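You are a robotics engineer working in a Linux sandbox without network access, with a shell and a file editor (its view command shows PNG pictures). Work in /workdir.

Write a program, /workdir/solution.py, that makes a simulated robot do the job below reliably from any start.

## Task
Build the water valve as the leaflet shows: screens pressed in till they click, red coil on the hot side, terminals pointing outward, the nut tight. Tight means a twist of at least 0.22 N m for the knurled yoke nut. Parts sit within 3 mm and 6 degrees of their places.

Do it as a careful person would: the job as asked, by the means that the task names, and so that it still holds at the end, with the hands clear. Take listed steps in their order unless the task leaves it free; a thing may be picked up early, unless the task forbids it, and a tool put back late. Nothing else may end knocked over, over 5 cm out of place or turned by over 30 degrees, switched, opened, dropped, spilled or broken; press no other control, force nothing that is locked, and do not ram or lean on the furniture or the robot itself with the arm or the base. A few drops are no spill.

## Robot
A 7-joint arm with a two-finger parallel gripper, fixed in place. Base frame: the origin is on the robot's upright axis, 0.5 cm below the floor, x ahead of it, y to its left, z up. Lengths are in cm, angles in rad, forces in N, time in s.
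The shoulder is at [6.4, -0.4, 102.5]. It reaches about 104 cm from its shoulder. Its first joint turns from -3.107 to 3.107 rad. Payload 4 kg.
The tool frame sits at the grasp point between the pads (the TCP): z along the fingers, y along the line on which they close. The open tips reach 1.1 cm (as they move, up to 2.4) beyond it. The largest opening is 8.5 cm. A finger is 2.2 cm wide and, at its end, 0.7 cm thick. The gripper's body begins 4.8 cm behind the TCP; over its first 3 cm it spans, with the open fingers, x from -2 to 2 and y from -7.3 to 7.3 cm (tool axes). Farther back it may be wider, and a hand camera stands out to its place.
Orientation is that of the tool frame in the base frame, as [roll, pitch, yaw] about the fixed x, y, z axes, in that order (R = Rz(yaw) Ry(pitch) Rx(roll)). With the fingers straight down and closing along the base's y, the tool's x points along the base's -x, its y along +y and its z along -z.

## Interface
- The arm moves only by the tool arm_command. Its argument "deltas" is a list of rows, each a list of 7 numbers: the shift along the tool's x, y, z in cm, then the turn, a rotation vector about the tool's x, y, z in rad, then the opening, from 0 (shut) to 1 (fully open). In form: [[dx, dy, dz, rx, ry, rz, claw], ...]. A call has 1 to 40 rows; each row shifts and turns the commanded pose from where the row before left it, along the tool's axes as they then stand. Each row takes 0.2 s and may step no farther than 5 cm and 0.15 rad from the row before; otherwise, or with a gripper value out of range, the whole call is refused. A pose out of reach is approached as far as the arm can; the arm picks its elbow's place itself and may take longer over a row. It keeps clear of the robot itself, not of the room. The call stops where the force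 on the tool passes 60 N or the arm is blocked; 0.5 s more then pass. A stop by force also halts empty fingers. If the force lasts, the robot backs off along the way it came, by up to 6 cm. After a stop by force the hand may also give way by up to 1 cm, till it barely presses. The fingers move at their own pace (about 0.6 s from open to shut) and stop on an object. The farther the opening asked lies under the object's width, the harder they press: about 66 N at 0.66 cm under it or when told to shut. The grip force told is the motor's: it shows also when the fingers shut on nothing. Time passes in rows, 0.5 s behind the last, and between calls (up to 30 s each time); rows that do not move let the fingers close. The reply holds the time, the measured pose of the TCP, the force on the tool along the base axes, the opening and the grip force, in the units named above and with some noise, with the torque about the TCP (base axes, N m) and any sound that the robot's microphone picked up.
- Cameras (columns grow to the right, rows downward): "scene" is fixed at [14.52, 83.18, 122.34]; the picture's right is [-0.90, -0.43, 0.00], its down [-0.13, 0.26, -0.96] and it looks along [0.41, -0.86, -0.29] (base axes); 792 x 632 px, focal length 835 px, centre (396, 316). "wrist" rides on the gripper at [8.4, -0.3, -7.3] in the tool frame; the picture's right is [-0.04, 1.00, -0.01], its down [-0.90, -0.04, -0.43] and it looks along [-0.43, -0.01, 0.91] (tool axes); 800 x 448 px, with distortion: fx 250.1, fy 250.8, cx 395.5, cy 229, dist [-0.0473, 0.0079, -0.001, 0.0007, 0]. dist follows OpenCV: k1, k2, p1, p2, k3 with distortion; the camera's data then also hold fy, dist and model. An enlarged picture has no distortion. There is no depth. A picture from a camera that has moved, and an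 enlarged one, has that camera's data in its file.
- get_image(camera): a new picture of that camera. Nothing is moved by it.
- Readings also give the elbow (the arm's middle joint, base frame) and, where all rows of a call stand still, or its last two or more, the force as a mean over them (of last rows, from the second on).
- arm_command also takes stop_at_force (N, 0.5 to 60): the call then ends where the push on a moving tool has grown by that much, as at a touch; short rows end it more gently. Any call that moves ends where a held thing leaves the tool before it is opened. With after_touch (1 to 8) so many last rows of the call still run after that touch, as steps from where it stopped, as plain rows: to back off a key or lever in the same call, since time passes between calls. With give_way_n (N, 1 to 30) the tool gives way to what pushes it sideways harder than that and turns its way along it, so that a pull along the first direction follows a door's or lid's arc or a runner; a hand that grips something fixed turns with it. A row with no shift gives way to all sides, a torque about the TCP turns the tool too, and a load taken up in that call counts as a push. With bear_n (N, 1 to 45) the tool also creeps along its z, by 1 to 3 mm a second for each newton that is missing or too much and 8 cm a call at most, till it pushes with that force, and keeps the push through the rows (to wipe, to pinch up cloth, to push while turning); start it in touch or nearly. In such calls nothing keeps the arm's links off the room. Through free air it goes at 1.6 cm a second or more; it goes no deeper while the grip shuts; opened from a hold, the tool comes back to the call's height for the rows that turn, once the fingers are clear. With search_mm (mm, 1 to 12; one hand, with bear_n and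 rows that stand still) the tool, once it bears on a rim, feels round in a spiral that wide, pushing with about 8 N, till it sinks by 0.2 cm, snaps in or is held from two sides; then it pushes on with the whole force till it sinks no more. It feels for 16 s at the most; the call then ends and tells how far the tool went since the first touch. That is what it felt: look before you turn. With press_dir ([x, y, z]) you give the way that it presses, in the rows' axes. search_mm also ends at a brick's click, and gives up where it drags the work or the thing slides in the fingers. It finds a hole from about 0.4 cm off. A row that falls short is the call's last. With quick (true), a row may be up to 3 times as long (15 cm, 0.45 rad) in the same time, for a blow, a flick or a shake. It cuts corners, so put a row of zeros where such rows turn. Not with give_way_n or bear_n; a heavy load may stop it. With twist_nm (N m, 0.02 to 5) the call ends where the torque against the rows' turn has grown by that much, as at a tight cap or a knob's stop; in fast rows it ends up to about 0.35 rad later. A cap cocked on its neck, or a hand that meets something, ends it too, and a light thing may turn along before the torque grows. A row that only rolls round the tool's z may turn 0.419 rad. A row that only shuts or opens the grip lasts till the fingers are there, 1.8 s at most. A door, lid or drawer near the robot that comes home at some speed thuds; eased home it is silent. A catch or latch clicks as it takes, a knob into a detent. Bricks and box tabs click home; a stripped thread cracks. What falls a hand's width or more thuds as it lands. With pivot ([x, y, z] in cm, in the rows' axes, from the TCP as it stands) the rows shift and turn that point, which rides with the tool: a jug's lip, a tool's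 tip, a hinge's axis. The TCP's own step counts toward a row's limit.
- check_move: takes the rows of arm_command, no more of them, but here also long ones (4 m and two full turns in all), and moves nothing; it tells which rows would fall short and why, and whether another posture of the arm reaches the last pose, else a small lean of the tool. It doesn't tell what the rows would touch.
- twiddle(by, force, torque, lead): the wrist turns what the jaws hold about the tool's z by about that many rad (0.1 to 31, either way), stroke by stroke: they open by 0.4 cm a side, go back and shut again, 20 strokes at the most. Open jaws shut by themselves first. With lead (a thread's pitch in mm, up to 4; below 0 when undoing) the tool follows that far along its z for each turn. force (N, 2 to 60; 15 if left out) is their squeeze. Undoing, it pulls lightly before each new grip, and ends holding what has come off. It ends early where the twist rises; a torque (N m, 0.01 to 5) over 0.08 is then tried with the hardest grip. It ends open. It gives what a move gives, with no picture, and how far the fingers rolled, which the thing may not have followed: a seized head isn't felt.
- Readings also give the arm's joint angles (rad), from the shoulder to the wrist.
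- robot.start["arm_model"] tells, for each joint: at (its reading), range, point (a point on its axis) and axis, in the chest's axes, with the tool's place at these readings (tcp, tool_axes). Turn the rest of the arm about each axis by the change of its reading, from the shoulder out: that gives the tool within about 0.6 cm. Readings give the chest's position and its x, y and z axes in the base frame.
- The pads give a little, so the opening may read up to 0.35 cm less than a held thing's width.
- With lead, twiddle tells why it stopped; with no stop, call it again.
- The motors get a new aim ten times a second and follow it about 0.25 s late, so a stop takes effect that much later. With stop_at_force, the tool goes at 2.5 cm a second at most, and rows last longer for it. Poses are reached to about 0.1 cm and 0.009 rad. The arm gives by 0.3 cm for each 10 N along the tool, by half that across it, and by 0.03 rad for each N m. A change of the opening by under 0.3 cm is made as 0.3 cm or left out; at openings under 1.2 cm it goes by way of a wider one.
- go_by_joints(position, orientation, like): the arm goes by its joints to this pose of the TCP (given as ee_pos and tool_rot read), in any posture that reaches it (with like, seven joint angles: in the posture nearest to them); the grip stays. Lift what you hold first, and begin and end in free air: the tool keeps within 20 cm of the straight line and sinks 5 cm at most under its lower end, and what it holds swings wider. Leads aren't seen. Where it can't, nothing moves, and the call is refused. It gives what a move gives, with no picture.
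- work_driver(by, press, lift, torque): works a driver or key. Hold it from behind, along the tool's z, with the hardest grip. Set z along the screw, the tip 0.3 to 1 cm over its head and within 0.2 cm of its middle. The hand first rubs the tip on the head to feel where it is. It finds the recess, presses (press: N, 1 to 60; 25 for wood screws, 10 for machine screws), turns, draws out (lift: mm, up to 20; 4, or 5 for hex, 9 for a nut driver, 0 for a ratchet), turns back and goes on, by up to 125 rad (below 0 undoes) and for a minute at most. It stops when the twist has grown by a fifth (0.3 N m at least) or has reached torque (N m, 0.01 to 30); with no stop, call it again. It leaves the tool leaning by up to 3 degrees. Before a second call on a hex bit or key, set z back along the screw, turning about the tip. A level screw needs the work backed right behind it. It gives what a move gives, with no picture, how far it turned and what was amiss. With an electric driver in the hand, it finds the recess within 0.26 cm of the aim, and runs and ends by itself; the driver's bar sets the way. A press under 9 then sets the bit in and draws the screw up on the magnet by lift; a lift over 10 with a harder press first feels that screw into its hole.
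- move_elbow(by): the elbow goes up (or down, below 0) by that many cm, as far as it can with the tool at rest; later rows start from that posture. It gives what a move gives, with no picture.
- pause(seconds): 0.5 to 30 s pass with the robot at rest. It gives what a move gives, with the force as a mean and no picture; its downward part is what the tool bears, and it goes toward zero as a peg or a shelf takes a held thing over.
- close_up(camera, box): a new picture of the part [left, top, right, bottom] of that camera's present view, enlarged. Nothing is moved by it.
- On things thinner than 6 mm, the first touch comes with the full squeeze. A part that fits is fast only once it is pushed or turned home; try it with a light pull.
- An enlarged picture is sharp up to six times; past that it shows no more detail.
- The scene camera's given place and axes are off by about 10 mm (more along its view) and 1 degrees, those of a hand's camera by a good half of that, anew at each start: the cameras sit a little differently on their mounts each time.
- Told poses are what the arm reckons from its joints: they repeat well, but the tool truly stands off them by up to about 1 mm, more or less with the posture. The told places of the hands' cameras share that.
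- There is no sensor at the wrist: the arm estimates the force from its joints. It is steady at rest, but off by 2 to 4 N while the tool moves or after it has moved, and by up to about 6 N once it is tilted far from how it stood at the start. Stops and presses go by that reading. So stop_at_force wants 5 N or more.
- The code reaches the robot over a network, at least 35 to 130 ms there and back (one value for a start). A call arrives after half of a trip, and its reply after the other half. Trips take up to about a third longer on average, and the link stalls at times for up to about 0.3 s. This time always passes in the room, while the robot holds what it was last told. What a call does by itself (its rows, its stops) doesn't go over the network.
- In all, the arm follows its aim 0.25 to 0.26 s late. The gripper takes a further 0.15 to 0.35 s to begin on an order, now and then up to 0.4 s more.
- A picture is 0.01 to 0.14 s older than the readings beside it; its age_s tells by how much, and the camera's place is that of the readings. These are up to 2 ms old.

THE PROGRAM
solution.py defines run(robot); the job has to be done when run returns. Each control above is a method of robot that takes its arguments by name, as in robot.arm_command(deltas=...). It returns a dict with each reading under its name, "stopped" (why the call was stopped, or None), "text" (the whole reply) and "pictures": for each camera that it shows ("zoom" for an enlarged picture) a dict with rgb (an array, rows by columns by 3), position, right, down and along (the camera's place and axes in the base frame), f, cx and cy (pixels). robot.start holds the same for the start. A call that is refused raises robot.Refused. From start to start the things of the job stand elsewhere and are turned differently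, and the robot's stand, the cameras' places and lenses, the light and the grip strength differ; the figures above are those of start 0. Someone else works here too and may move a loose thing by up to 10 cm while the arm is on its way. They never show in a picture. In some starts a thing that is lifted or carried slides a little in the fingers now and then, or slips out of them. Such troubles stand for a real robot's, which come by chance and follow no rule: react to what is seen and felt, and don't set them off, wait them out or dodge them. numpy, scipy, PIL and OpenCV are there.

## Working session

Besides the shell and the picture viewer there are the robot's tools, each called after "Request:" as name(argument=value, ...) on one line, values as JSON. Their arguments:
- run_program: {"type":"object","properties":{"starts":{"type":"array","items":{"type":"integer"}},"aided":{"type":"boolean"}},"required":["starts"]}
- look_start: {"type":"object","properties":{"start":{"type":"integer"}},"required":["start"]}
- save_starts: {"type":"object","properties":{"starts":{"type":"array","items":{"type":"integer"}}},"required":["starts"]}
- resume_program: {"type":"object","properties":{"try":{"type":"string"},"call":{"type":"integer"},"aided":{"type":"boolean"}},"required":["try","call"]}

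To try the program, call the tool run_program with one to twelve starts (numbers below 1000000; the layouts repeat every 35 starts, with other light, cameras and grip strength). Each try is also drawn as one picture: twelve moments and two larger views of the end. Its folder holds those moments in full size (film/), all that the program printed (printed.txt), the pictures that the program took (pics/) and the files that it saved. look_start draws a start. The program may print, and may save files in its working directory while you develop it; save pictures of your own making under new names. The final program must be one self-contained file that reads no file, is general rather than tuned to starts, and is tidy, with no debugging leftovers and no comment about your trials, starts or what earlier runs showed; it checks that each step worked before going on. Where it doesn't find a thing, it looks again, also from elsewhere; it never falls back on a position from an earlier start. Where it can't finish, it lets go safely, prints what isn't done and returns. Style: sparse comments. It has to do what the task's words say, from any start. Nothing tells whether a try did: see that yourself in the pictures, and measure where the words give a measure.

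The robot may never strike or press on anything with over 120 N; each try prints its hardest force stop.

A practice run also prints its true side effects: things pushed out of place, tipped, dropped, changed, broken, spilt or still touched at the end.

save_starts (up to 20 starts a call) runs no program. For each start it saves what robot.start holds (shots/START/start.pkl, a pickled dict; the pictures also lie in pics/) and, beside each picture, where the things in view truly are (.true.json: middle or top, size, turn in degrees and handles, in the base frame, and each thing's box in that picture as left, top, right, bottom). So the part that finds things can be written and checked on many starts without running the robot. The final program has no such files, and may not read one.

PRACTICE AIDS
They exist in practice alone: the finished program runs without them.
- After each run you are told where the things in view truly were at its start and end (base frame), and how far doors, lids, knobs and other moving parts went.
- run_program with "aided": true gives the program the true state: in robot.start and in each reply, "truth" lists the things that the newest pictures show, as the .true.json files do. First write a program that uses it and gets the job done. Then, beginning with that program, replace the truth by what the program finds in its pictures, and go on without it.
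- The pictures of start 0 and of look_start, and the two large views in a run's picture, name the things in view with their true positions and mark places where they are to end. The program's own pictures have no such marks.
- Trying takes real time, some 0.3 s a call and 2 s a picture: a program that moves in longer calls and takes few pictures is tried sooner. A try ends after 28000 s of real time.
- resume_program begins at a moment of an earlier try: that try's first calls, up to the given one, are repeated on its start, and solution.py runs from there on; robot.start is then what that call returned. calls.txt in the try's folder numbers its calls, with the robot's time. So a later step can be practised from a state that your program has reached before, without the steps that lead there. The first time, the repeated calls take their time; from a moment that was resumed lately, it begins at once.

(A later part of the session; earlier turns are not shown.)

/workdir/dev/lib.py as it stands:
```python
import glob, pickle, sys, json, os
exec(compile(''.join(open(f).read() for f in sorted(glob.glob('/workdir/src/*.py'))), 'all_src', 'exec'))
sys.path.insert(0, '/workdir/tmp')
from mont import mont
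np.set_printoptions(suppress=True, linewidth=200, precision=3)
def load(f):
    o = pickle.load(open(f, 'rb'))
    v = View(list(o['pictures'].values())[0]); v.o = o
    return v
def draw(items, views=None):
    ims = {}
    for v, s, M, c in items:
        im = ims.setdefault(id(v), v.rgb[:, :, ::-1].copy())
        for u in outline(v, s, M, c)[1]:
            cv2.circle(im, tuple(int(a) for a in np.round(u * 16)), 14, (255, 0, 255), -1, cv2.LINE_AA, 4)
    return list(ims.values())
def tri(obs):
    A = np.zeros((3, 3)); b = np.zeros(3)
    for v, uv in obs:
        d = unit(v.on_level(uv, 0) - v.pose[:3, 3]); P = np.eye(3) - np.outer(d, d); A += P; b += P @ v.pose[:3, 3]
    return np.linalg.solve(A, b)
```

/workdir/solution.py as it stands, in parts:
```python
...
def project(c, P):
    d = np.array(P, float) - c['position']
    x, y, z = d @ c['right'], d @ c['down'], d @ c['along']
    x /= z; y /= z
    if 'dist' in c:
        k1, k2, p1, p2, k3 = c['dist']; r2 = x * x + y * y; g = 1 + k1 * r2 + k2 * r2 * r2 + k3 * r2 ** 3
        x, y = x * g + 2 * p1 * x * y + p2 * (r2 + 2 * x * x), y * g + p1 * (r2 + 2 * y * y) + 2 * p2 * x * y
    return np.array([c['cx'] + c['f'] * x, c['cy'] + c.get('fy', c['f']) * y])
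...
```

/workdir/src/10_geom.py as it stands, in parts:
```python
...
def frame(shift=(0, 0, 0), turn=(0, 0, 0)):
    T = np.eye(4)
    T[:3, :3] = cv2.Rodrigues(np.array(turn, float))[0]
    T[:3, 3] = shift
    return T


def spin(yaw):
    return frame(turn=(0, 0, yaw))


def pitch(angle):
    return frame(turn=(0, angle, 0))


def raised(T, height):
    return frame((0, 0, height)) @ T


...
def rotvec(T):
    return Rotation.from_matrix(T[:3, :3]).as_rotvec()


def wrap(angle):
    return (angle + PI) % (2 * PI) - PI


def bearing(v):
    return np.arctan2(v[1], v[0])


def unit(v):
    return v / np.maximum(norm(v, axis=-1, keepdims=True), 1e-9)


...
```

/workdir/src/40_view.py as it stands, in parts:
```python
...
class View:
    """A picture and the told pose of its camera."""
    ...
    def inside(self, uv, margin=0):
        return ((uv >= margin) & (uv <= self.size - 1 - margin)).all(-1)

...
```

View /workdir/tmp/m.jpg

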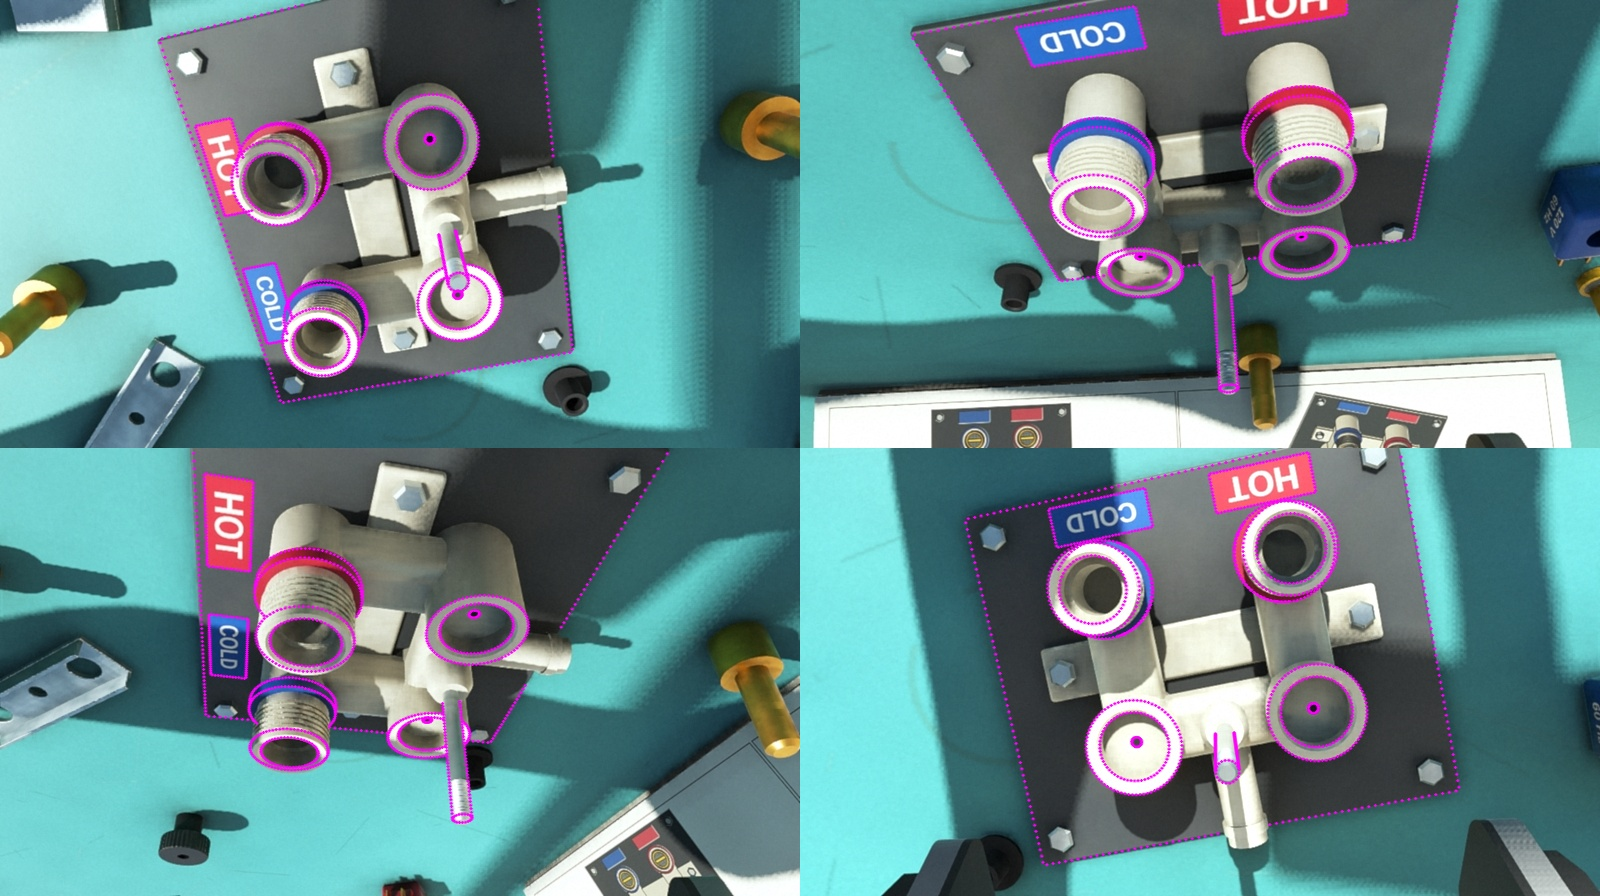

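```bash
cd /workdir
python3 - <<'E'
import json,pickle,numpy as np
for s in range(35):
    T={}
    for c in ('scene','wrist'):
        for t in json.load(open(f'/workdir/shots/{s}/pics/000_{c}.true.json'))['things']:
            if t['size'][2]<7 and t['name']!='lid': T[(t['name'],tuple(t['centre']))]=t
    st=pickle.load(open(f'/workdir/shots/{s}/start.pkl','rb'))
    z=min(t['foot_top_z'][0] for t in T.values())
    d=[(round(float(np.linalg.norm(np.array([*t['centre'][:2],t['foot_top_z'][1]+1.6+31])-(6,0,102.5))),1),t['name']) for t in T.values()]
    az=[np.degrees(np.arctan2(t['centre'][1],t['centre'][0]-6)) for t in T.values()]; r=[np.hypot(t['centre'][1],t['centre'][0]-6) for t in T.values()]
    print(s,'h',round(st['ee_pos'][2]-z,1),'f',st['pictures']['wrist']['f'],'az',int(min(az)),int(max(az)),'r',int(min(r)),int(max(r)),max(d),st['chest position'][2])
E
cat > src/50_arm.py <<'E'

# ---------------------------------------------------------------- arm

DOWN = np.diag([-1., 1., -1., 1.])
WIDEST = 8.5


def tool_pose(place, yaw, lean=0.):
    """Fingers down; at yaw 0 the camera is on the -x side, and a positive lean lifts the camera."""
    return frame(place) @ spin(yaw) @ pitch(lean) @ DOWN


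def yaw_and_swing(T):
    _, _, z, w = Rotation.from_matrix((T @ DOWN)[:3, :3]).as_quat()
    yaw = 2 * np.arctan2(z, w)
    return yaw, rotvec(spin(-yaw) @ T @ DOWN)


def tip_reach(width):
    """How far the fingertips stand beyond the TCP at this opening."""
    return np.sqrt(5.72 ** 2 - (width / 2 - .55) ** 2) - 3.29


class Arm:
    """Moves the tool through absolute poses and keeps the latest readings."""

    def __init__(self, robot):
        self.robot = robot
        self.note(robot.start)
        self.aim = self.pose.copy()
        self.opening = min(self.width, WIDEST)
        model = robot.start['arm_model']
        joints = np.array(model['point'], float)
        self.shoulder = np.array(robot.start['chest position']) + (*joints[0, :2], joints[1, 2])
        self.links = norm(np.diff([joints[1], joints[3], joints[5], model['tcp']], axis=0), axis=1)

    def note(self, reply):
        self.reply = reply
        self.pose = frame(reply['ee_pos'], Rotation.from_euler('xyz', reply['tool_rot']).as_rotvec())
        self.force = np.array(reply['force'], float)
        self.width = reply['grip_width']
        return reply

    def azimuth(self, place):
        return bearing(place[:2] - self.shoulder[:2])

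    def wind(self, T):
        """About where the last joint stands in this pose."""
        return wrap(yaw_and_swing(T)[0] - self.azimuth(T[:3, 3]) + PI)

    def slack(self, T):
        """How far inside the reach of the arm, with its elbow up, a pose lies; below zero it is outside."""
        upper, fore, hand = self.links
        wrist = T[:3, 3] - hand * T[:3, 2] - self.shoulder
        far = norm(wrist)
        along = np.clip((upper ** 2 - fore ** 2 + far ** 2) / (2 * far), -upper, upper)
        above = unit(UP - wrist * wrist[2] / far ** 2)
        elbow = along * wrist / far + np.sqrt(upper ** 2 - along ** 2) * above
        bend = np.arccos(np.clip(unit(wrist - elbow) @ T[:3, 2], -1, 1))
        return min(upper + fore - 1.2 - far, far - 27, 20 * (2. - bend))

    def between(self, A, B, step=4., turn=.14):
        """Poses on the straight way from A to B, turning the way that the last joint allows."""
        (yaw, swing), (_, swing_b) = yaw_and_swing(A), yaw_and_swing(B)
        wind = self.wind(A)
        if A is self.aim:
            joint = self.reply['joint angles'][6]
            wind = joint + wrap(wind - joint)
        roll = self.wind(B) - wind + wrap(self.azimuth(B[:3, 3]) - self.azimuth(A[:3, 3]))
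        shift = B[:3, 3] - A[:3, 3]
        n = int(max(norm(shift) / step, np.hypot(roll, norm(swing_b - swing)) / turn)) + 1
        return [frame(A[:3, 3] + t * shift) @ spin(yaw + t * roll) @ frame(turn=swing + t * (swing_b - swing)) @ DOWN
                for t in np.arange(1, n + 1) / n]

    def send(self, poses, **options):
        """Runs through the poses; gives the reason if the arm stopped short."""
        for first in range(0, len(poses), 40):
            rows = []
            for T in poses[first:first + 40]:
                step = inv(self.aim) @ T
                rows.append([round(float(v), 6) for v in (*step[:3, 3], *rotvec(step), self.opening / WIDEST)])
                self.aim = T
            stopped = self.note(self.robot.arm_command(deltas=rows, **options))['stopped']
            if stopped:
                self.aim = self.pose.copy()
                return stopped
        return None

    def go(self, *goals, step=4., **options):
        poses = [self.aim]
        for goal in goals:
            poses += self.between(poses[-1], goal, step)
        stopped = self.send(poses[1:] + [goals[-1]], **options)
        off = inv(self.aim) @ self.pose
        if norm(off[:3, 3]) > .2 or norm(rotvec(off)) > .012:
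            self.aim = self.pose.copy()
        return stopped

    def grip(self, opening):
        self.opening = float(np.clip(opening, 0, WIDEST))
        self.send([self.aim] * 2)

E
cat > dev/drv_survey.py <<'E'
def run(robot):
    arm = Arm(robot)
    v = View(robot.start['pictures']['wrist']); mount = inv(arm.pose) @ v.told
    z = arm.pose[2, 3] - 33
    def centre(v):
        g = np.array([arm.shoulder * (1, 1, 0) + (r * np.cos(a), r * np.sin(a), z) for r in range(35, 80, 2) for a in np.arange(-1.9, 1.9, .03)])
        uv = v.project(g); ok = v.inside(uv); hsv = cv2.cvtColor(v.rgb, cv2.COLOR_RGB2HSV)[uv[ok, 1].astype(int), uv[ok, 0].astype(int)]
        return arm.azimuth(g[ok][(hsv[:, 0] > 62) & (hsv[:, 0] < 108) & (hsv[:, 1] > 55)].mean(0))
    def over(r, a):
        T = tool_pose((0, 0, 0), a - PI, .45)
        return frame(arm.shoulder * (1, 1, 0) + (r * np.cos(a), r * np.sin(a), z + 49) - (T @ mount)[:3, 3]) @ T
    n = [0]
    def shot(r, a):
        while arm.slack(over(r, a)) < 0: r -= 1
        s = arm.go(over(r, a)); o = robot.get_image(camera='wrist'); o['read'] = arm.reply
        print(r, round(a, 2), s, np.round(arm.pose[:3, 3] - over(r, a)[:3, 3], 2), arm.reply['joint angles'])
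        pickle.dump(o, open(f'{n[0]:03d}_survey.pkl', 'wb')); n[0] += 1
        return View(o['pictures']['wrist'])
    pickle.dump(robot.start, open('start.pkl', 'wb'))
    arm.send([raised(arm.aim, 4)])
    a = centre(shot(52, centre(v)))
    for r, da in ((42, -.58), (68, -.5), (70, 0), (68, .5), (42, .58), (38, 0)):
        shot(r, a + da)
E
cat > dev/build.sh <<'E'
#!/bin/sh
cd /workdir; cat src/*.py > solution.py
if [ -n "$1" ]; then echo "import pickle" >> solution.py; for f in "$@"; do cat dev/drv_$f.py >> solution.py; done; fi
python3 -m py_compile solution.py
E
chmod +x dev/build.sh; dev/build.sh survey
```

```text
0 h 37.1 f 250.1 az -30 40 r 41 72 (74.5, 'diaphragm') 102.51
1 h 35.2 f 271.9 az -25 30 r 39 78 (78.6, 'diaphragm') 102.49
2 h 30.4 f 206.1 az 0 48 r 45 73 (74.1, 'diaphragm') 102.5
3 h 30.3 f 214.4 az -17 36 r 38 70 (71.6, 'inlet screen') 102.48
4 h 33.5 f 279.6 az -13 30 r 49 76 (77.0, 'knurled yoke nut') 102.49
5 h 28.1 f 323.1 az -23 26 r 40 74 (75.2, 'plunger guide') 102.49
6 h 37.7 f 262.5 az -35 25 r 36 71 (72.5, 'plunger guide') 102.5
7 h 31.0 f 240.7 az 3 93 r 29 66 (67.5, 'inlet screen') 102.48
8 h 34.2 f 218.9 az -29 44 r 38 88 (88.2, 'diaphragm') 102.49
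9 h 28.0 f 258.4 az -5 40 r 42 81 (81.4, 'diaphragm') 102.46
10 h 31.6 f 224.9 az -22 31 r 37 72 (73.8, 'knurled yoke nut') 102.48
11 h 28.6 f 239.0 az -36 46 r 43 76 (77.1, 'diaphragm') 102.49
12 h 28.4 f 210.5 az 0 35 r 42 71 (71.4, 'plunger') 102.49
13 h 37.8 f 234.8 az -29 28 r 45 78 (78.9, 'plunger guide') 102.49
14 h 30.6 f 308.8 az -30 43 r 30 63 (64.0, 'red coil') 102.47
15 h 38.0 f 207.1 az -12 24 r 52 80 (80.4, 'plunger guide') 102.47
16 h 37.2 f 223.1 az -15 57 r 28 63 (63.4, 'inlet screen') 102.48
17 h 36.4 f 252.6 az -37 37 r 49 72 (74.2, 'blue coil') 102.47
18 h 30.8 f 316.0 az -5 44 r 41 77 (77.9, 'plunger guide') 102.48
19 h 29.9 f 233.3 az -10 40 r 41 80 (81.0, 'blue coil') 102.48
20 h 30.3 f 335.7 az -40 41 r 39 68 (68.7, 'red coil') 102.49
21 h 35.8 f 253.4 az -22 42 r 34 70 (71.0, 'inlet screen') 102.5
22 h 38.3 f 223.8 az -21 43 r 42 81 (82.7, 'red coil') 102.48
23 h 33.1 f 220.3 az 15 59 r 30 72 (72.2, 'red coil') 102.48
24 h 30.6 f 244.9 az 0 49 r 41 76 (77.1, 'diaphragm') 102.47
25 h 34.3 f 249.3 az -19 34 r 37 74 (75.2, 'diaphragm') 102.48
26 h 31.2 f 217.4 az -37 42 r 32 64 (64.9, 'diaphragm') 102.5
27 h 33.3 f 304.3 az 0 51 r 30 66 (68.0, 'knurled yoke nut') 102.5
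28 h 34.6 f 314.7 az 10 65 r 28 75 (75.4, 'diaphragm') 102.48
29 h 27.4 f 233.4 az -64 -16 r 44 86 (87.0, 'diaphragm') 102.48
30 h 36.5 f 216.8 az -18 51 r 36 62 (62.6, 'inlet screen') 102.49
31 h 31.7 f 234.2 az -23 39 r 32 69 (71.1, 'diaphragm') 102.47
32 h 34.7 f 227.3 az -64 8 r 37 76 (77.4, 'plunger guide') 102.48
33 h 37.5 f 240.1 az -30 51 r 42 74 (75.1, 'diaphragm') 102.49
34 h 31.4 f 261.0 az -19 45 r 42 81 (81.5, 'diaphragm') 102.48
```

Request:
run_program(starts=[0,2,4,7,8,12,13,16,20,27,29,34])

```text
start 0: the program ran to its end; ended at 22 s after 15 calls; force stops 0; side effects: none; picture: runs/007_start0/film.png
truly, at the start (base frame, cm): diaphragm middle [54.8, 17.2, 83.9], turned -107.0 degrees; plunger middle [65.3, 16.4, 84.8], turned -107.0 degrees; plunger guide middle [47.4, 0.9, 85.8], turned 127.0 degrees; red coil middle [45.2, 21.0, 84.3], turned 14.0 degrees; diaphragm middle [73.8, 27.0, 83.9], turned 17.0 degrees; plunger middle [67.4, 12.3, 84.8], turned -13.0 degrees; plunger guide middle [52.9, 38.5, 85.8], turned -124.0 degrees; blue coil middle [45.6, 34.3, 84.3], turned -75.0 degrees; coil yoke middle [57.7, -17.6, 83.6], turned 168.0 degrees; inlet screen middle [57.3, -27.1, 84.1], turned -111.0 degrees; inlet screen middle [48.2, -25.2, 84.1], turned 40.0 degrees; knurled yoke nut middle [48.1, 13.3, 84.3], turned -58.0 degrees
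truly, at the end (base frame, cm): diaphragm middle [54.8, 17.2, 83.9], turned -107.0 degrees; plunger middle [65.3, 16.4, 84.8], turned -107.0 degrees; plunger guide middle [47.4, 0.9, 85.8], turned 127.0 degrees; red coil middle [45.2, 21.0, 84.3], turned 14.0 degrees; diaphragm middle [73.8, 27.0, 83.9], turned 17.0 degrees; plunger middle [67.4, 12.3, 84.8], turned -13.0 degrees; plunger guide middle [52.9, 38.5, 85.8], turned -124.0 degrees; blue coil middle [45.6, 34.3, 84.3], turned -75.0 degrees; coil yoke middle [57.7, -17.6, 83.6], turned 168.0 degrees; inlet screen middle [57.3, -27.1, 84.1], turned -111.0 degrees; inlet screen middle [48.2, -25.2, 84.1], turned 40.0 degrees; knurled yoke nut middle [48.1, 13.3, 84.3], turned -58.0 degrees
52 0.02 None [ 0.06 -0.01  0.  ] [0.414, 0.099, 0.49, 1.175, -0.082, 1.431, 0.075]
42 -0.57 None [-0.04 -0.01  0.03] [0.328, -0.215, 0.667, 1.412, 0.222, 1.456, -0.188]
68 -0.49 None [ 0.02 -0.05 -0.04] [-0.284, 0.611, 0.81, 0.473, -0.604, 1.707, 0.166]
68 0.01 None [ 0.01 -0.09 -0.03] [0.19, 0.602, 0.719, 0.468, -0.536, 1.698, 0.15]
68 0.51 None [ 0.   -0.09  0.03] [0.665, 0.595, 0.621, 0.464, -0.463, 1.691, 0.133]
42 0.59 None [0.01 0.04 0.02] [1.262, -0.178, 0.524, 1.405, 0.147, 1.445, -0.126]
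38 0.01 None [-0.05  0.03 -0.02] [1.025, -0.339, 0.586, 1.478, 0.361, 1.524, -0.361]

start 2: the program ran to its end; ended at 21 s after 15 calls; force stops 0; side effects: none; picture: runs/007_start2/film.png
truly, at the start (base frame, cm): diaphragm middle [61.4, 33.2, 76.1], turned -78.0 degrees; plunger middle [52.8, 36.0, 77.1], turned -71.0 degrees; plunger guide middle [66.6, 29.2, 78.1], turned -145.0 degrees; red coil middle [50.3, 11.4, 76.6], turned 146.0 degrees; diaphragm middle [55.2, 54.9, 76.1], turned 171.0 degrees; plunger middle [51.9, 32.1, 77.1], turned -5.0 degrees; plunger guide middle [55.0, 25.0, 78.1], turned -108.0 degrees; blue coil middle [71.7, 0.2, 76.6], turned 61.0 degrees; coil yoke middle [59.2, 3.5, 75.9], turned -68.0 degrees; inlet screen middle [71.9, 31.9, 76.3], turned -160.0 degrees; inlet screen middle [56.6, 13.0, 76.3], turned 117.0 degrees; knurled yoke nut middle [47.0, 19.1, 76.6], turned -110.0 degrees
truly, at the end (base frame, cm): diaphragm middle [61.4, 33.2, 76.1], turned -78.0 degrees; plunger middle [52.8, 36.0, 77.1], turned -71.0 degrees; plunger guide middle [66.6, 29.2, 78.1], turned -145.0 degrees; red coil middle [50.3, 11.4, 76.6], turned 146.0 degrees; diaphragm middle [55.2, 54.9, 76.1], turned 171.0 degrees; plunger middle [51.9, 32.1, 77.1], turned -5.0 degrees; plunger guide middle [55.0, 25.0, 78.1], turned -108.0 degrees; blue coil middle [71.7, 0.2, 76.6], turned 61.0 degrees; coil yoke middle [59.2, 3.5, 75.9], turned -68.0 degrees; inlet screen middle [71.9, 31.9, 76.3], turned -160.0 degrees; inlet screen middle [56.6, 13.0, 76.3], turned 117.0 degrees; knurled yoke nut middle [47.0, 19.1, 76.6], turned -110.0 degrees
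52 0.09 None [ 0.02 -0.   -0.03] [0.691, 0.089, 0.656, 1.665, -0.089, 0.956, 0.08]
42 -0.45 None [-0.08 -0.04  0.03] [0.501, -0.244, 0.724, 1.892, 0.293, 1.004, -0.312]
68 -0.37 None [ 0.   -0.02 -0.02] [0.054, 0.541, 0.789, 1.131, -0.504, 1.176, 0.302]
70 0.13 None [-0.02 -0.01  0.04] [0.469, 0.571, 0.661, 1.042, -0.438, 1.187, 0.237]
68 0.63 None [ 0.04  0.01 -0.12] [0.946, 0.506, 0.56, 1.126, -0.347, 1.136, 0.206]
42 0.71 None [ 0.01 -0.05 -0.03] [1.225, -0.176, 0.401, 1.888, 0.141, 0.972, -0.157]
38 0.13 None [-0.06 -0.05 -0.02] [0.969, -0.337, 0.543, 1.969, 0.342, 1.042, -0.387]

start 4: the program ran to its end; ended at 21 s after 15 calls; force stops 0; side effects: none; picture: runs/007_start4/film.png
truly, at the start (base frame, cm): diaphragm middle [72.8, 19.1, 66.5], turned 101.0 degrees; plunger middle [61.5, 27.3, 67.5], turned -98.0 degrees; plunger guide middle [70.5, 21.7, 66.6], turned 152.0 degrees; red coil middle [55.2, 18.4, 67.0], turned -31.0 degrees; diaphragm middle [55.0, 5.1, 66.5], turned 71.0 degrees; plunger middle [63.0, 23.4, 67.5], turned 56.0 degrees; plunger guide middle [73.7, 23.9, 68.4], turned 91.0 degrees; blue coil middle [68.9, -10.2, 67.0], turned 175.0 degrees; coil yoke middle [77.8, -17.5, 66.2], turned 146.0 degrees; inlet screen middle [56.6, 29.7, 66.7], turned -145.0 degrees; inlet screen middle [61.4, -3.3, 66.7], turned -154.0 degrees; knurled yoke nut middle [77.6, 28.2, 66.9], turned -140.0 degrees; plunger rack middle [62.2, 25.3, 66.4], turned -70.0 degrees
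truly, at the end (base frame, cm): diaphragm middle [72.8, 19.1, 66.5], turned 101.0 degrees; plunger middle [61.5, 27.3, 67.5], turned -98.0 degrees; plunger guide middle [70.5, 21.7, 66.6], turned 152.0 degrees; red coil middle [55.2, 18.4, 67.0], turned -31.0 degrees; diaphragm middle [55.0, 5.1, 66.5], turned 71.0 degrees; plunger middle [63.0, 23.4, 67.5], turned 56.0 degrees; plunger guide middle [73.7, 23.9, 68.4], turned 91.0 degrees; blue coil middle [68.9, -10.2, 67.0], turned 175.0 degrees; coil yoke middle [77.8, -17.5, 66.2], turned 146.0 degrees; inlet screen middle [56.6, 29.7, 66.7], turned -145.0 degrees; inlet screen middle [61.4, -3.3, 66.7], turned -154.0 degrees; knurled yoke nut middle [77.6, 28.2, 66.9], turned -140.0 degrees
52 0.06 None [ 0.02 -0.02  0.04] [0.12, 0.134, 0.065, 1.834, -0.014, 0.723, 0.01]
42 -0.43 None [-0.04  0.04 -0.01] [-0.106, -0.117, 0.284, 2.086, 0.073, 0.714, -0.082]
68 -0.35 None [ 0.05  0.08 -0.05] [-0.188, 0.501, 0.265, 1.321, -0.183, 0.887, 0.12]
70 0.15 None [-0.03  0.11 -0.07] [0.213, 0.543, 0.108, 1.241, -0.075, 0.906, 0.045]
68 0.65 None [-0.09  0.04 -0.09] [0.627, 0.499, -0.045, 1.316, 0.044, 0.876, -0.035]
42 0.73 None [-0.11  0.04 -0.04] [0.606, -0.098, -0.12, 2.073, -0.012, 0.717, 0.003]
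38 0.15 None [-0.05 -0.04 -0.02] [0.361, -0.215, 0.159, 2.164, 0.087, 0.738, -0.108]

start 7: the program ran to its end; ended at 20 s after 15 calls; force stops 0; side effects: none; picture: runs/007_start7/film.png
truly, at the start (base frame, cm): diaphragm middle [38.8, 16.5, 80.6], turned -144.0 degrees; plunger middle [33.0, 38.0, 81.6], turned -77.0 degrees; plunger guide middle [4.1, 32.2, 82.6], turned 108.0 degrees; red coil middle [30.3, 56.3, 81.1], turned 103.0 degrees; diaphragm middle [43.4, 10.3, 80.6], turned 77.0 degrees; plunger middle [34.0, 33.1, 81.6], turned -65.0 degrees; plunger guide middle [45.4, 42.9, 82.6], turned -173.0 degrees; blue coil middle [68.4, 9.7, 81.1], turned -125.0 degrees; coil yoke middle [31.4, 14.8, 80.3], turned 130.0 degrees; inlet screen middle [72.1, 7.2, 80.8], turned -112.0 degrees; inlet screen middle [51.2, 38.9, 80.8], turned 5.0 degrees; knurled yoke nut middle [37.1, 1.9, 81.1], turned 170.0 degrees; plunger rack middle [33.5, 35.6, 80.5], turned -79.0 degrees; lid middle [15.7, 65.7, 96.6], turned -10.0 degrees; penetrating oil can middle [15.7, 65.7, 88.7], turned -10.0 degrees
truly, at the end (base frame, cm): diaphragm middle [38.8, 16.5, 80.6], turned -144.0 degrees; plunger middle [33.0, 38.0, 81.6], turned -77.0 degrees; plunger guide middle [4.1, 32.2, 82.6], turned 108.0 degrees; red coil middle [30.3, 56.3, 81.1], turned 103.0 degrees; diaphragm middle [43.4, 10.3, 80.6], turned 77.0 degrees; plunger middle [34.0, 33.1, 81.6], turned -65.0 degrees; plunger guide middle [45.4, 42.9, 82.6], turned -173.0 degrees; blue coil middle [68.4, 9.7, 81.1], turned -125.0 degrees; coil yoke middle [31.4, 14.8, 80.3], turned 130.0 degrees; inlet screen middle [72.1, 7.2, 80.8], turned -112.0 degrees; inlet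 screen middle [51.2, 38.9, 80.8], turned 5.0 degrees; knurled yoke nut middle [37.1, 1.9, 81.1], turned 170.0 degrees; plunger rack middle [33.5, 35.6, 80.5], turned -79.0 degrees
52 0.55 None [-0.01 -0.    0.04] [0.789, 0.066, 0.283, 1.522, -0.042, 1.107, 0.051]
42 0.04 None [-0.03  0.02  0.04] [0.653, -0.215, 0.494, 1.752, 0.161, 1.129, -0.141]
68 0.12 None [0.02 0.06 0.06] [0.407, 0.504, 0.606, 0.976, -0.377, 1.293, 0.218]
70 0.62 None [-0.01  0.06  0.  ] [0.808, 0.548, 0.449, 0.876, -0.302, 1.314, 0.159]
68 1.12 None [-0.01  0.04  0.  ] [1.257, 0.483, 0.3, 0.965, -0.188, 1.269, 0.11]
42 1.2 None [-0.03  0.01  0.04] [1.461, -0.178, 0.227, 1.744, 0.063, 1.122, -0.047]
38 0.62 None [-0.01 -0.04  0.02] [1.203, -0.311, 0.403, 1.815, 0.208, 1.173, -0.206]

start 8: the program ran to its end; ended at 22 s after 15 calls; force stops 0; side effects: none; picture: runs/007_start8/film.png
truly, at the start (base frame, cm): diaphragm middle [46.2, 39.1, 74.6], turned 97.0 degrees; plunger middle [64.5, 21.6, 75.6], turned 108.0 degrees; plunger guide middle [43.1, 10.1, 76.5], turned -167.0 degrees; red coil middle [54.3, -4.6, 75.5], turned -178.0 degrees; diaphragm middle [92.1, 18.3, 74.6], turned -91.0 degrees; plunger middle [68.0, 18.5, 75.6], turned -65.0 degrees; plunger guide middle [52.3, 25.3, 76.5], turned 10.0 degrees; blue coil middle [56.9, 22.7, 75.1], turned 149.0 degrees; coil yoke middle [58.9, -29.7, 74.4], turned -75.0 degrees; inlet screen middle [46.7, -0.5, 74.8], turned 56.0 degrees; inlet screen middle [57.1, 16.5, 74.8], turned 57.0 degrees; knurled yoke nut middle [51.8, -13.7, 75.0], turned 179.0 degrees
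truly, at the end (base frame, cm): diaphragm middle [46.2, 39.1, 74.6], turned 97.0 degrees; plunger middle [64.5, 21.6, 75.6], turned 108.0 degrees; plunger guide middle [43.1, 10.1, 76.5], turned -167.0 degrees; red coil middle [54.3, -4.6, 75.5], turned -178.0 degrees; diaphragm middle [92.1, 18.3, 74.6], turned -91.0 degrees; plunger middle [68.0, 18.5, 75.6], turned -65.0 degrees; plunger guide middle [52.3, 25.3, 76.5], turned 10.0 degrees; blue coil middle [56.9, 22.7, 75.1], turned 149.0 degrees; coil yoke middle [58.9, -29.7, 74.4], turned -75.0 degrees; inlet screen middle [46.7, -0.5, 74.8], turned 56.0 degrees; inlet screen middle [57.1, 16.5, 74.8], turned 57.0 degrees; knurled yoke nut middle [51.8, -13.7, 75.0], turned 179.0 degrees
52 0.01 None [0.03 0.   0.09] [0.258, 0.075, 0.278, 1.599, -0.042, 1.018, 0.035]
42 -0.64 None [-0.07 -0.02 -0.01] [0.052, -0.209, 0.546, 1.833, 0.187, 1.047, -0.187]
68 -0.56 None [-0.02 -0.06 -0.05] [-0.232, 0.511, 0.627, 1.066, -0.389, 1.208, 0.229]
70 -0.06 None [-0.01  0.03 -0.01] [0.178, 0.546, 0.483, 0.976, -0.316, 1.222, 0.168]
68 0.44 None [ 0.   -0.03 -0.06] [0.627, 0.483, 0.344, 1.058, -0.208, 1.18, 0.124]
42 0.52 None [-0.02  0.02 -0.03] [0.845, -0.171, 0.258, 1.824, 0.086, 1.035, -0.086]
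38 -0.06 None [-0.04 -0.11  0.05] [0.583, -0.309, 0.433, 1.899, 0.237, 1.089, -0.262]

start 12: the program ran to its end; ended at 21 s after 15 calls; force stops 0; side effects: none; picture: runs/007_start12/film.png
truly, at the start (base frame, cm): diaphragm middle [55.1, 34.9, 68.2], turned 37.0 degrees; plunger middle [68.7, 34.1, 69.1], turned 138.0 degrees; plunger guide middle [72.9, 1.7, 69.9], turned 30.0 degrees; red coil middle [60.1, 0.5, 68.6], turned 71.0 degrees; diaphragm middle [51.3, 17.1, 68.2], turned 159.0 degrees; plunger middle [69.6, 29.9, 69.1], turned -176.0 degrees; plunger guide middle [51.9, 12.3, 69.9], turned 34.0 degrees; blue coil middle [54.2, 25.1, 68.6], turned -43.0 degrees; coil yoke middle [48.0, 7.9, 68.0], turned 4.0 degrees; inlet screen middle [46.4, 16.5, 68.4], turned 17.0 degrees; inlet screen middle [52.9, 1.3, 68.4], turned 171.0 degrees; knurled yoke nut middle [49.4, 28.1, 68.6], turned 127.0 degrees
truly, at the end (base frame, cm): diaphragm middle [55.1, 34.9, 68.2], turned 37.0 degrees; plunger middle [68.7, 34.1, 69.1], turned 138.0 degrees; plunger guide middle [72.9, 1.7, 69.9], turned 30.0 degrees; red coil middle [60.1, 0.5, 68.6], turned 71.0 degrees; diaphragm middle [51.3, 17.1, 68.2], turned 159.0 degrees; plunger middle [69.6, 29.9, 69.1], turned -176.0 degrees; plunger guide middle [51.9, 12.3, 69.9], turned 34.0 degrees; blue coil middle [54.2, 25.1, 68.6], turned -43.0 degrees; coil yoke middle [48.0, 7.9, 68.0], turned 4.0 degrees; inlet screen middle [46.4, 16.5, 68.4], turned 17.0 degrees; inlet screen middle [52.9, 1.3, 68.4], turned 171.0 degrees; knurled yoke nut middle [49.4, 28.1, 68.6], turned 127.0 degrees
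52 0.02 None [ 0.   -0.04  0.14] [0.028, 0.154, 0.01, 1.899, 0.002, 0.637, -0.005]
42 -0.5 None [-0.06 -0.01  0.04] [-0.213, -0.089, 0.258, 2.157, 0.058, 0.62, -0.063]
68 -0.42 None [ 0.04  0.01 -0.01] [-0.274, 0.511, 0.227, 1.388, -0.168, 0.808, 0.12]
70 0.08 None [-0.03  0.1  -0.01] [0.136, 0.557, 0.084, 1.299, -0.059, 0.841, 0.035]
68 0.58 None [-0.03  0.1  -0.05] [0.553, 0.513, -0.061, 1.379, 0.059, 0.803, -0.045]
42 0.66 None [-0.05 -0.03 -0.03] [0.517, -0.073, -0.141, 2.145, -0.017, 0.621, 0.016]
38 0.08 None [-0.02 -0.04  0.04] [0.229, -0.183, 0.117, 2.229, 0.054, 0.649, -0.054]

start 13: the program ran to its end; ended at 23 s after 15 calls; force stops 0; side effects: none; picture: runs/007_start13/film.png
truly, at the start (base frame, cm): diaphragm middle [56.7, 22.8, 74.6], turned -124.0 degrees; plunger middle [67.7, 20.9, 75.5], turned 40.0 degrees; plunger guide middle [82.4, 17.2, 76.5], turned 144.0 degrees; red coil middle [48.6, -24.2, 75.0], turned 60.0 degrees; diaphragm middle [51.0, 24.7, 74.6], turned 145.0 degrees; plunger middle [66.6, 16.9, 75.5], turned 154.0 degrees; plunger guide middle [73.6, -8.6, 76.5], turned 70.0 degrees; blue coil middle [50.7, -8.4, 75.0], turned 91.0 degrees; coil yoke middle [81.1, -23.3, 74.3], turned 93.0 degrees; inlet screen middle [60.1, -0.9, 74.7], turned 168.0 degrees; inlet screen middle [76.1, 27.1, 74.7], turned -149.0 degrees; knurled yoke nut middle [82.3, 9.8, 75.0], turned 68.0 degrees
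truly, at the end (base frame, cm): diaphragm middle [56.7, 22.8, 74.6], turned -124.0 degrees; plunger middle [67.7, 20.9, 75.5], turned 40.0 degrees; plunger guide middle [82.4, 17.2, 76.5], turned 144.0 degrees; red coil middle [48.6, -24.2, 75.0], turned 60.0 degrees; diaphragm middle [51.0, 24.7, 74.6], turned 145.0 degrees; plunger middle [66.6, 16.9, 75.5], turned 154.0 degrees; plunger guide middle [73.6, -8.6, 76.5], turned 70.0 degrees; blue coil middle [50.7, -8.4, 75.0], turned 91.0 degrees; coil yoke middle [81.1, -23.3, 74.3], turned 93.0 degrees; inlet screen middle [60.1, -0.9, 74.7], turned 168.0 degrees; inlet screen middle [76.1, 27.1, 74.7], turned -149.0 degrees; knurled yoke nut middle [82.3, 9.8, 75.0], turned 68.0 degrees
52 0.02 None [ 0.02 -0.05  0.04] [-0.04, 0.066, -0.061, 1.501, 0.007, 1.117, -0.003]
42 -0.54 None [-0.1  -0.02 -0.01] [-0.351, -0.178, 0.15, 1.726, 0.045, 1.143, -0.047]
68 -0.46 None [-0.03  0.01 -0.01] [-0.374, 0.473, 0.168, 0.949, -0.098, 1.274, 0.056]
70 0.04 None [-0.03  0.06 -0.03] [0.052, 0.534, 0.021, 0.85, -0.009, 1.307, 0.0]
68 0.54 None [-0.01  0.04 -0.1 ] [0.476, 0.482, -0.131, 0.942, 0.084, 1.272, -0.049]
42 0.62 None [-0.03  0.01 -0.08] [0.405, -0.168, -0.175, 1.716, -0.044, 1.141, 0.047]
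38 0.04 None [-0.09 -0.01 -0.03] [0.155, -0.269, 0.07, 1.789, 0.047, 1.173, -0.054]

start 16: the program ran to its end; ended at 21 s after 15 calls; force stops 0; side effects: none; picture: runs/007_start16/film.png
truly, at the start (base frame, cm): diaphragm middle [42.2, 5.8, 74.4], turned -47.0 degrees; plunger middle [45.1, 19.4, 75.4], turned -103.0 degrees; plunger guide middle [47.8, 33.7, 76.3], turned -10.0 degrees; red coil middle [57.7, 27.2, 74.9], turned -96.0 degrees; diaphragm middle [47.9, -11.6, 74.4], turned -34.0 degrees; plunger middle [48.2, 15.6, 75.4], turned -90.0 degrees; plunger guide middle [53.7, -12.2, 76.3], turned -150.0 degrees; blue coil middle [48.6, 2.0, 74.9], turned 68.0 degrees; coil yoke middle [33.4, 9.3, 74.1], turned -97.0 degrees; inlet screen middle [68.9, -5.3, 74.6], turned 163.0 degrees; inlet screen middle [52.8, 10.5, 75.0], turned 35.0 degrees; knurled yoke nut middle [38.7, 51.3, 74.8], turned -65.0 degrees
truly, at the end (base frame, cm): diaphragm middle [42.2, 5.8, 74.4], turned -47.0 degrees; plunger middle [45.1, 19.4, 75.4], turned -103.0 degrees; plunger guide middle [47.8, 33.7, 76.3], turned -10.0 degrees; red coil middle [57.7, 27.2, 74.9], turned -96.0 degrees; diaphragm middle [47.9, -11.6, 74.4], turned -34.0 degrees; plunger middle [48.2, 15.6, 75.4], turned -90.0 degrees; plunger guide middle [53.7, -12.2, 76.3], turned -150.0 degrees; blue coil middle [48.6, 2.0, 74.9], turned 68.0 degrees; coil yoke middle [33.4, 9.3, 74.1], turned -97.0 degrees; inlet screen middle [68.9, -5.3, 74.6], turned 163.0 degrees; inlet screen middle [52.8, 10.5, 75.0], turned 35.0 degrees; knurled yoke nut middle [38.7, 51.3, 74.8], turned -65.0 degrees; plunger rack middle [46.6, 17.5, 74.3], turned -51.0 degrees
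52 0.03 None [-0.01 -0.02 -0.08] [-0.026, 0.08, -0.037, 1.494, -0.005, 1.119, 0.016]
42 -0.44 None [-0.09 -0.05  0.01] [-0.241, -0.173, 0.182, 1.73, 0.044, 1.126, -0.024]
68 -0.36 None [-0.04 -0.06  0.01] [-0.278, 0.483, 0.194, 0.942, -0.122, 1.272, 0.073]
70 0.14 None [-0.02 -0.03 -0.06] [0.15, 0.545, 0.044, 0.84, -0.024, 1.307, 0.017]
68 0.64 None [ 0.01 -0.01 -0.21] [0.576, 0.492, -0.11, 0.935, 0.073, 1.269, -0.031]
42 0.72 None [ 0.05 -0.19 -0.05] [0.489, -0.157, -0.15, 1.716, -0.068, 1.136, 0.091]
38 0.14 None [0.03 0.07 0.09] [0.236, -0.26, 0.087, 1.791, 0.028, 1.157, -0.014]

start 20: the program ran to its end; ended at 21 s after 15 calls; force stops 0; side effects: none; picture: runs/007_start20/film.png
truly, at the start (base frame, cm): diaphragm middle [67.4, 23.9, 68.3], turned -108.0 degrees; plunger middle [52.8, 27.2, 69.2], turned -147.0 degrees; plunger guide middle [49.3, 7.3, 70.1], turned -147.0 degrees; red coil middle [62.3, 39.3, 68.7], turned -2.0 degrees; diaphragm middle [41.3, 30.9, 68.3], turned 47.0 degrees; plunger middle [52.9, 22.8, 69.2], turned -53.0 degrees; plunger guide middle [56.8, -12.6, 70.1], turned 175.0 degrees; blue coil middle [45.4, -0.5, 68.7], turned -100.0 degrees; coil yoke middle [45.7, 17.9, 68.0], turned -164.0 degrees; inlet screen middle [64.5, 17.8, 68.4], turned -120.0 degrees; inlet screen middle [45.2, -16.0, 68.4], turned -129.0 degrees; knurled yoke nut middle [42.9, -31.2, 68.7], turned 28.0 degrees; spray bottle middle [61.9, -34.0, 80.4], turned 74.0 degrees
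truly, at the end (base frame, cm): diaphragm middle [67.4, 23.9, 68.3], turned -108.0 degrees; plunger middle [52.8, 27.2, 69.2], turned -147.0 degrees; plunger guide middle [49.3, 7.3, 70.1], turned -147.0 degrees; red coil middle [62.3, 39.3, 68.7], turned -2.0 degrees; diaphragm middle [41.3, 30.9, 68.3], turned 47.0 degrees; plunger middle [52.9, 22.8, 69.2], turned -53.0 degrees; plunger guide middle [56.8, -12.6, 70.1], turned 175.0 degrees; blue coil middle [45.4, -0.5, 68.7], turned -100.0 degrees; coil yoke middle [45.7, 17.9, 68.0], turned -164.0 degrees; inlet screen middle [64.5, 17.8, 68.4], turned -120.0 degrees; inlet screen middle [45.2, -16.0, 68.4], turned -129.0 degrees; knurled yoke nut middle [42.9, -31.2, 68.7], turned 28.0 degrees
52 -0.3 None [ 0.01 -0.01  0.09] [-0.585, 0.154, -0.312, 1.854, 0.082, 0.693, -0.059]
42 -0.72 None [-0.04  0.03  0.06] [-0.813, -0.098, -0.063, 2.108, -0.031, 0.682, 0.051]
68 -0.64 None [-0.   -0.   -0.03] [-0.714, 0.503, -0.106, 1.346, 0.073, 0.846, -0.044]
70 -0.14 None [0.03 0.01 0.  ] [-0.267, 0.559, -0.213, 1.262, 0.168, 0.885, -0.108]
68 0.36 None [ 0.04  0.03 -0.08] [0.14, 0.531, -0.361, 1.333, 0.269, 0.871, -0.182]
42 0.44 None [-0.05 -0.01 -0.03] [-0.066, -0.096, -0.44, 2.098, -0.099, 0.686, 0.124]
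38 -0.14 None [-0.05 -0.05  0.04] [-0.302, -0.202, -0.105, 2.189, -0.07, 0.702, 0.098]

start 27: the program ran to its end; ended at 21 s after 15 calls; force stops 0; side effects: none; picture: runs/007_start27/film.png
truly, at the start (base frame, cm): diaphragm middle [40.4, 42.8, 80.7], turned -176.0 degrees; plunger middle [52.0, 32.6, 81.7], turned -119.0 degrees; plunger guide middle [36.2, 32.4, 82.6], turned 171.0 degrees; red coil middle [53.5, 38.1, 81.2], turned -65.0 degrees; diaphragm middle [36.6, 4.9, 80.7], turned 135.0 degrees; plunger middle [50.8, 28.1, 81.7], turned 94.0 degrees; plunger guide middle [55.7, 22.1, 82.6], turned -165.0 degrees; blue coil middle [39.6, 12.8, 81.2], turned -166.0 degrees; coil yoke middle [41.6, 20.6, 80.4], turned -136.0 degrees; inlet screen middle [63.6, -0.7, 80.9], turned -104.0 degrees; inlet screen middle [47.3, 12.7, 80.9], turned 160.0 degrees; knurled yoke nut middle [68.5, 23.6, 81.1], turned 152.0 degrees; oil can middle [55.3, -18.9, 89.6], turned 48.0 degrees
truly, at the end (base frame, cm): diaphragm middle [40.4, 42.8, 80.7], turned -176.0 degrees; plunger middle [52.0, 32.6, 81.7], turned -119.0 degrees; plunger guide middle [36.2, 32.4, 82.6], turned 171.0 degrees; red coil middle [53.5, 38.1, 81.2], turned -65.0 degrees; diaphragm middle [36.6, 4.9, 80.7], turned 135.0 degrees; plunger middle [50.8, 28.1, 81.7], turned 94.0 degrees; plunger guide middle [55.7, 22.1, 82.6], turned -165.0 degrees; blue coil middle [39.6, 12.8, 81.2], turned -166.0 degrees; coil yoke middle [41.6, 20.6, 80.4], turned -136.0 degrees; inlet screen middle [63.6, -0.7, 80.9], turned -104.0 degrees; inlet screen middle [47.3, 12.7, 80.9], turned 160.0 degrees; knurled yoke nut middle [68.5, 23.6, 81.1], turned 152.0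 degrees; oil can middle [55.3, -18.9, 89.6], turned 48.0 degrees
52 0.03 None [0.04 0.   0.06] [0.106, 0.066, 0.084, 1.445, -0.007, 1.178, 0.009]
42 -0.45 None [ 0.03  0.01 -0.02] [-0.101, -0.187, 0.276, 1.676, 0.082, 1.192, -0.084]
68 -0.37 None [ 0.06 -0.04 -0.1 ] [-0.222, 0.489, 0.321, 0.885, -0.201, 1.342, 0.099]
70 0.13 None [0.   0.03 0.02] [0.192, 0.543, 0.159, 0.78, -0.108, 1.372, 0.047]
68 0.63 None [-0.04  0.04  0.03] [0.641, 0.482, 0.035, 0.88, -0.023, 1.33, 0.012]
42 0.71 None [-0.02 -0.07  0.  ] [0.653, -0.168, -0.035, 1.665, -0.017, 1.196, 0.021]
38 0.13 None [-0.02 -0.04  0.  ] [0.433, -0.279, 0.202, 1.74, 0.105, 1.225, -0.108]

start 29: the program ran to its end; ended at 20 s after 15 calls; force stops 0; side effects: none; picture: runs/007_start29/film.png
truly, at the start (base frame, cm): diaphragm middle [89.0, -25.2, 75.5], turned -148.0 degrees; plunger middle [70.8, -32.6, 76.4], turned 6.0 degrees; plunger guide middle [47.4, -22.3, 77.3], turned 152.0 degrees; red coil middle [34.1, -35.1, 76.0], turned 125.0 degrees; diaphragm middle [62.9, -23.1, 75.5], turned -109.0 degrees; plunger middle [66.5, -32.7, 76.4], turned 116.0 degrees; plunger guide middle [40.3, -33.2, 77.3], turned -20.0 degrees; blue coil middle [66.7, -42.1, 76.0], turned -106.0 degrees; coil yoke middle [37.5, -67.0, 75.3], turned -27.0 degrees; inlet screen middle [74.6, -23.6, 75.7], turned 79.0 degrees; inlet screen middle [39.9, -49.9, 75.7], turned -83.0 degrees; knurled yoke nut middle [43.9, -27.1, 75.9], turned -129.0 degrees; plunger rack middle [68.6, -32.6, 75.4], turned -178.0 degrees
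truly, at the end (base frame, cm): diaphragm middle [89.0, -25.2, 75.5], turned -148.0 degrees; plunger middle [70.8, -32.6, 76.4], turned 6.0 degrees; plunger guide middle [47.4, -22.3, 77.3], turned 152.0 degrees; red coil middle [34.1, -35.1, 76.0], turned 125.0 degrees; diaphragm middle [62.9, -23.1, 75.5], turned -109.0 degrees; plunger middle [66.5, -32.7, 76.4], turned 116.0 degrees; plunger guide middle [40.3, -33.2, 77.3], turned -20.0 degrees; blue coil middle [66.7, -42.1, 76.0], turned -106.0 degrees; coil yoke middle [37.5, -67.0, 75.3], turned -27.0 degrees; inlet screen middle [74.6, -23.6, 75.7], turned 79.0 degrees; inlet screen middle [39.9, -49.9, 75.7], turned -83.0 degrees; knurled yoke nut middle [43.9, -27.1, 75.9], turned -129.0 degrees
52 -0.58 None [ 0.04 -0.01  0.04] [-0.461, 0.108, 0.136, 1.738, -0.024, 0.845, 0.021]
42 -1.39 None [-0.04  0.02 -0.06] [-0.785, -0.164, 0.504, 1.981, 0.152, 0.86, -0.159]
68 -1.31 None [ 0.01 -0.06 -0.11] [-0.997, 0.515, 0.545, 1.22, -0.36, 1.035, 0.23]
70 -0.81 None [ 0.06  0.08 -0.07] [-0.6, 0.55, 0.384, 1.131, -0.269, 1.051, 0.164]
68 -0.31 None [ 0.08  0.08 -0.12] [-0.171, 0.49, 0.229, 1.213, -0.148, 1.002, 0.096]
42 -0.23 None [-0.    0.04 -0.05] [-0.04, -0.136, 0.154, 1.977, 0.049, 0.846, -0.054]
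38 -0.81 None [ 0.01  0.04 -0.04] [-0.312, -0.264, 0.358, 2.059, 0.188, 0.885, -0.208]

start 34: the program ran to its end; ended at 21 s after 15 calls; force stops 0; side effects: none; picture: runs/007_start34/film.png
truly, at the start (base frame, cm): diaphragm middle [50.9, 11.6, 76.9], turned -131.0 degrees; plunger middle [70.7, 33.9, 77.9], turned 89.0 degrees; plunger guide middle [63.9, 28.5, 78.9], turned -136.0 degrees; red coil middle [46.3, -14.4, 77.4], turned -117.0 degrees; diaphragm middle [79.4, 34.5, 76.9], turned -159.0 degrees; plunger middle [68.8, 29.8, 77.9], turned -102.0 degrees; plunger guide middle [64.0, 18.9, 78.9], turned -78.0 degrees; blue coil middle [62.9, 33.6, 77.4], turned -36.0 degrees; coil yoke middle [57.8, -15.6, 76.6], turned -29.0 degrees; inlet screen middle [78.1, -14.0, 77.0], turned 154.0 degrees; inlet screen middle [61.9, -5.3, 77.0], turned 33.0 degrees; knurled yoke nut middle [49.6, 44.5, 77.3], turned -140.0 degrees; spray bottle middle [66.9, -33.8, 90.2], turned 12.0 degrees
truly, at the end (base frame, cm): diaphragm middle [50.9, 11.6, 76.9], turned -131.0 degrees; plunger middle [70.7, 33.9, 77.9], turned 89.0 degrees; plunger guide middle [63.9, 28.5, 78.9], turned -136.0 degrees; red coil middle [46.3, -14.4, 77.4], turned -117.0 degrees; diaphragm middle [79.4, 34.5, 76.9], turned -159.0 degrees; plunger middle [68.8, 29.8, 77.9], turned -102.0 degrees; plunger guide middle [64.0, 18.9, 78.9], turned -78.0 degrees; blue coil middle [62.9, 33.6, 77.4], turned -36.0 degrees; coil yoke middle [57.8, -15.6, 76.6], turned -29.0 degrees; inlet screen middle [78.1, -14.0, 77.0], turned 154.0 degrees; inlet screen middle [61.9, -5.3, 77.0], turned 33.0 degrees; knurled yoke nut middle [49.6, 44.5, 77.3], turned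 -140.0 degrees
52 -0.05 None [ 0.05 -0.02  0.03] [-0.553, 0.122, -0.571, 1.578, 0.105, 1.012, -0.079]
42 -0.62 None [-0.08 -0.06  0.01] [-0.953, -0.147, -0.26, 1.813, -0.079, 1.026, 0.093]
68 -0.54 None [-0.03  0.01 -0.02] [-0.698, 0.506, -0.291, 1.037, 0.182, 1.173, -0.099]
70 -0.04 None [-0.09 -0.01 -0.05] [-0.241, 0.571, -0.417, 0.955, 0.286, 1.208, -0.141]
68 0.46 None [-0.   -0.02 -0.  ] [0.162, 0.543, -0.583, 1.038, 0.382, 1.192, -0.215]
42 0.54 None [ 0.   -0.05 -0.03] [-0.197, -0.169, -0.576, 1.81, -0.183, 1.031, 0.206]
38 -0.04 None [-0.   -0.01  0.01] [-0.307, -0.25, -0.178, 1.892, -0.089, 1.047, 0.108]
```

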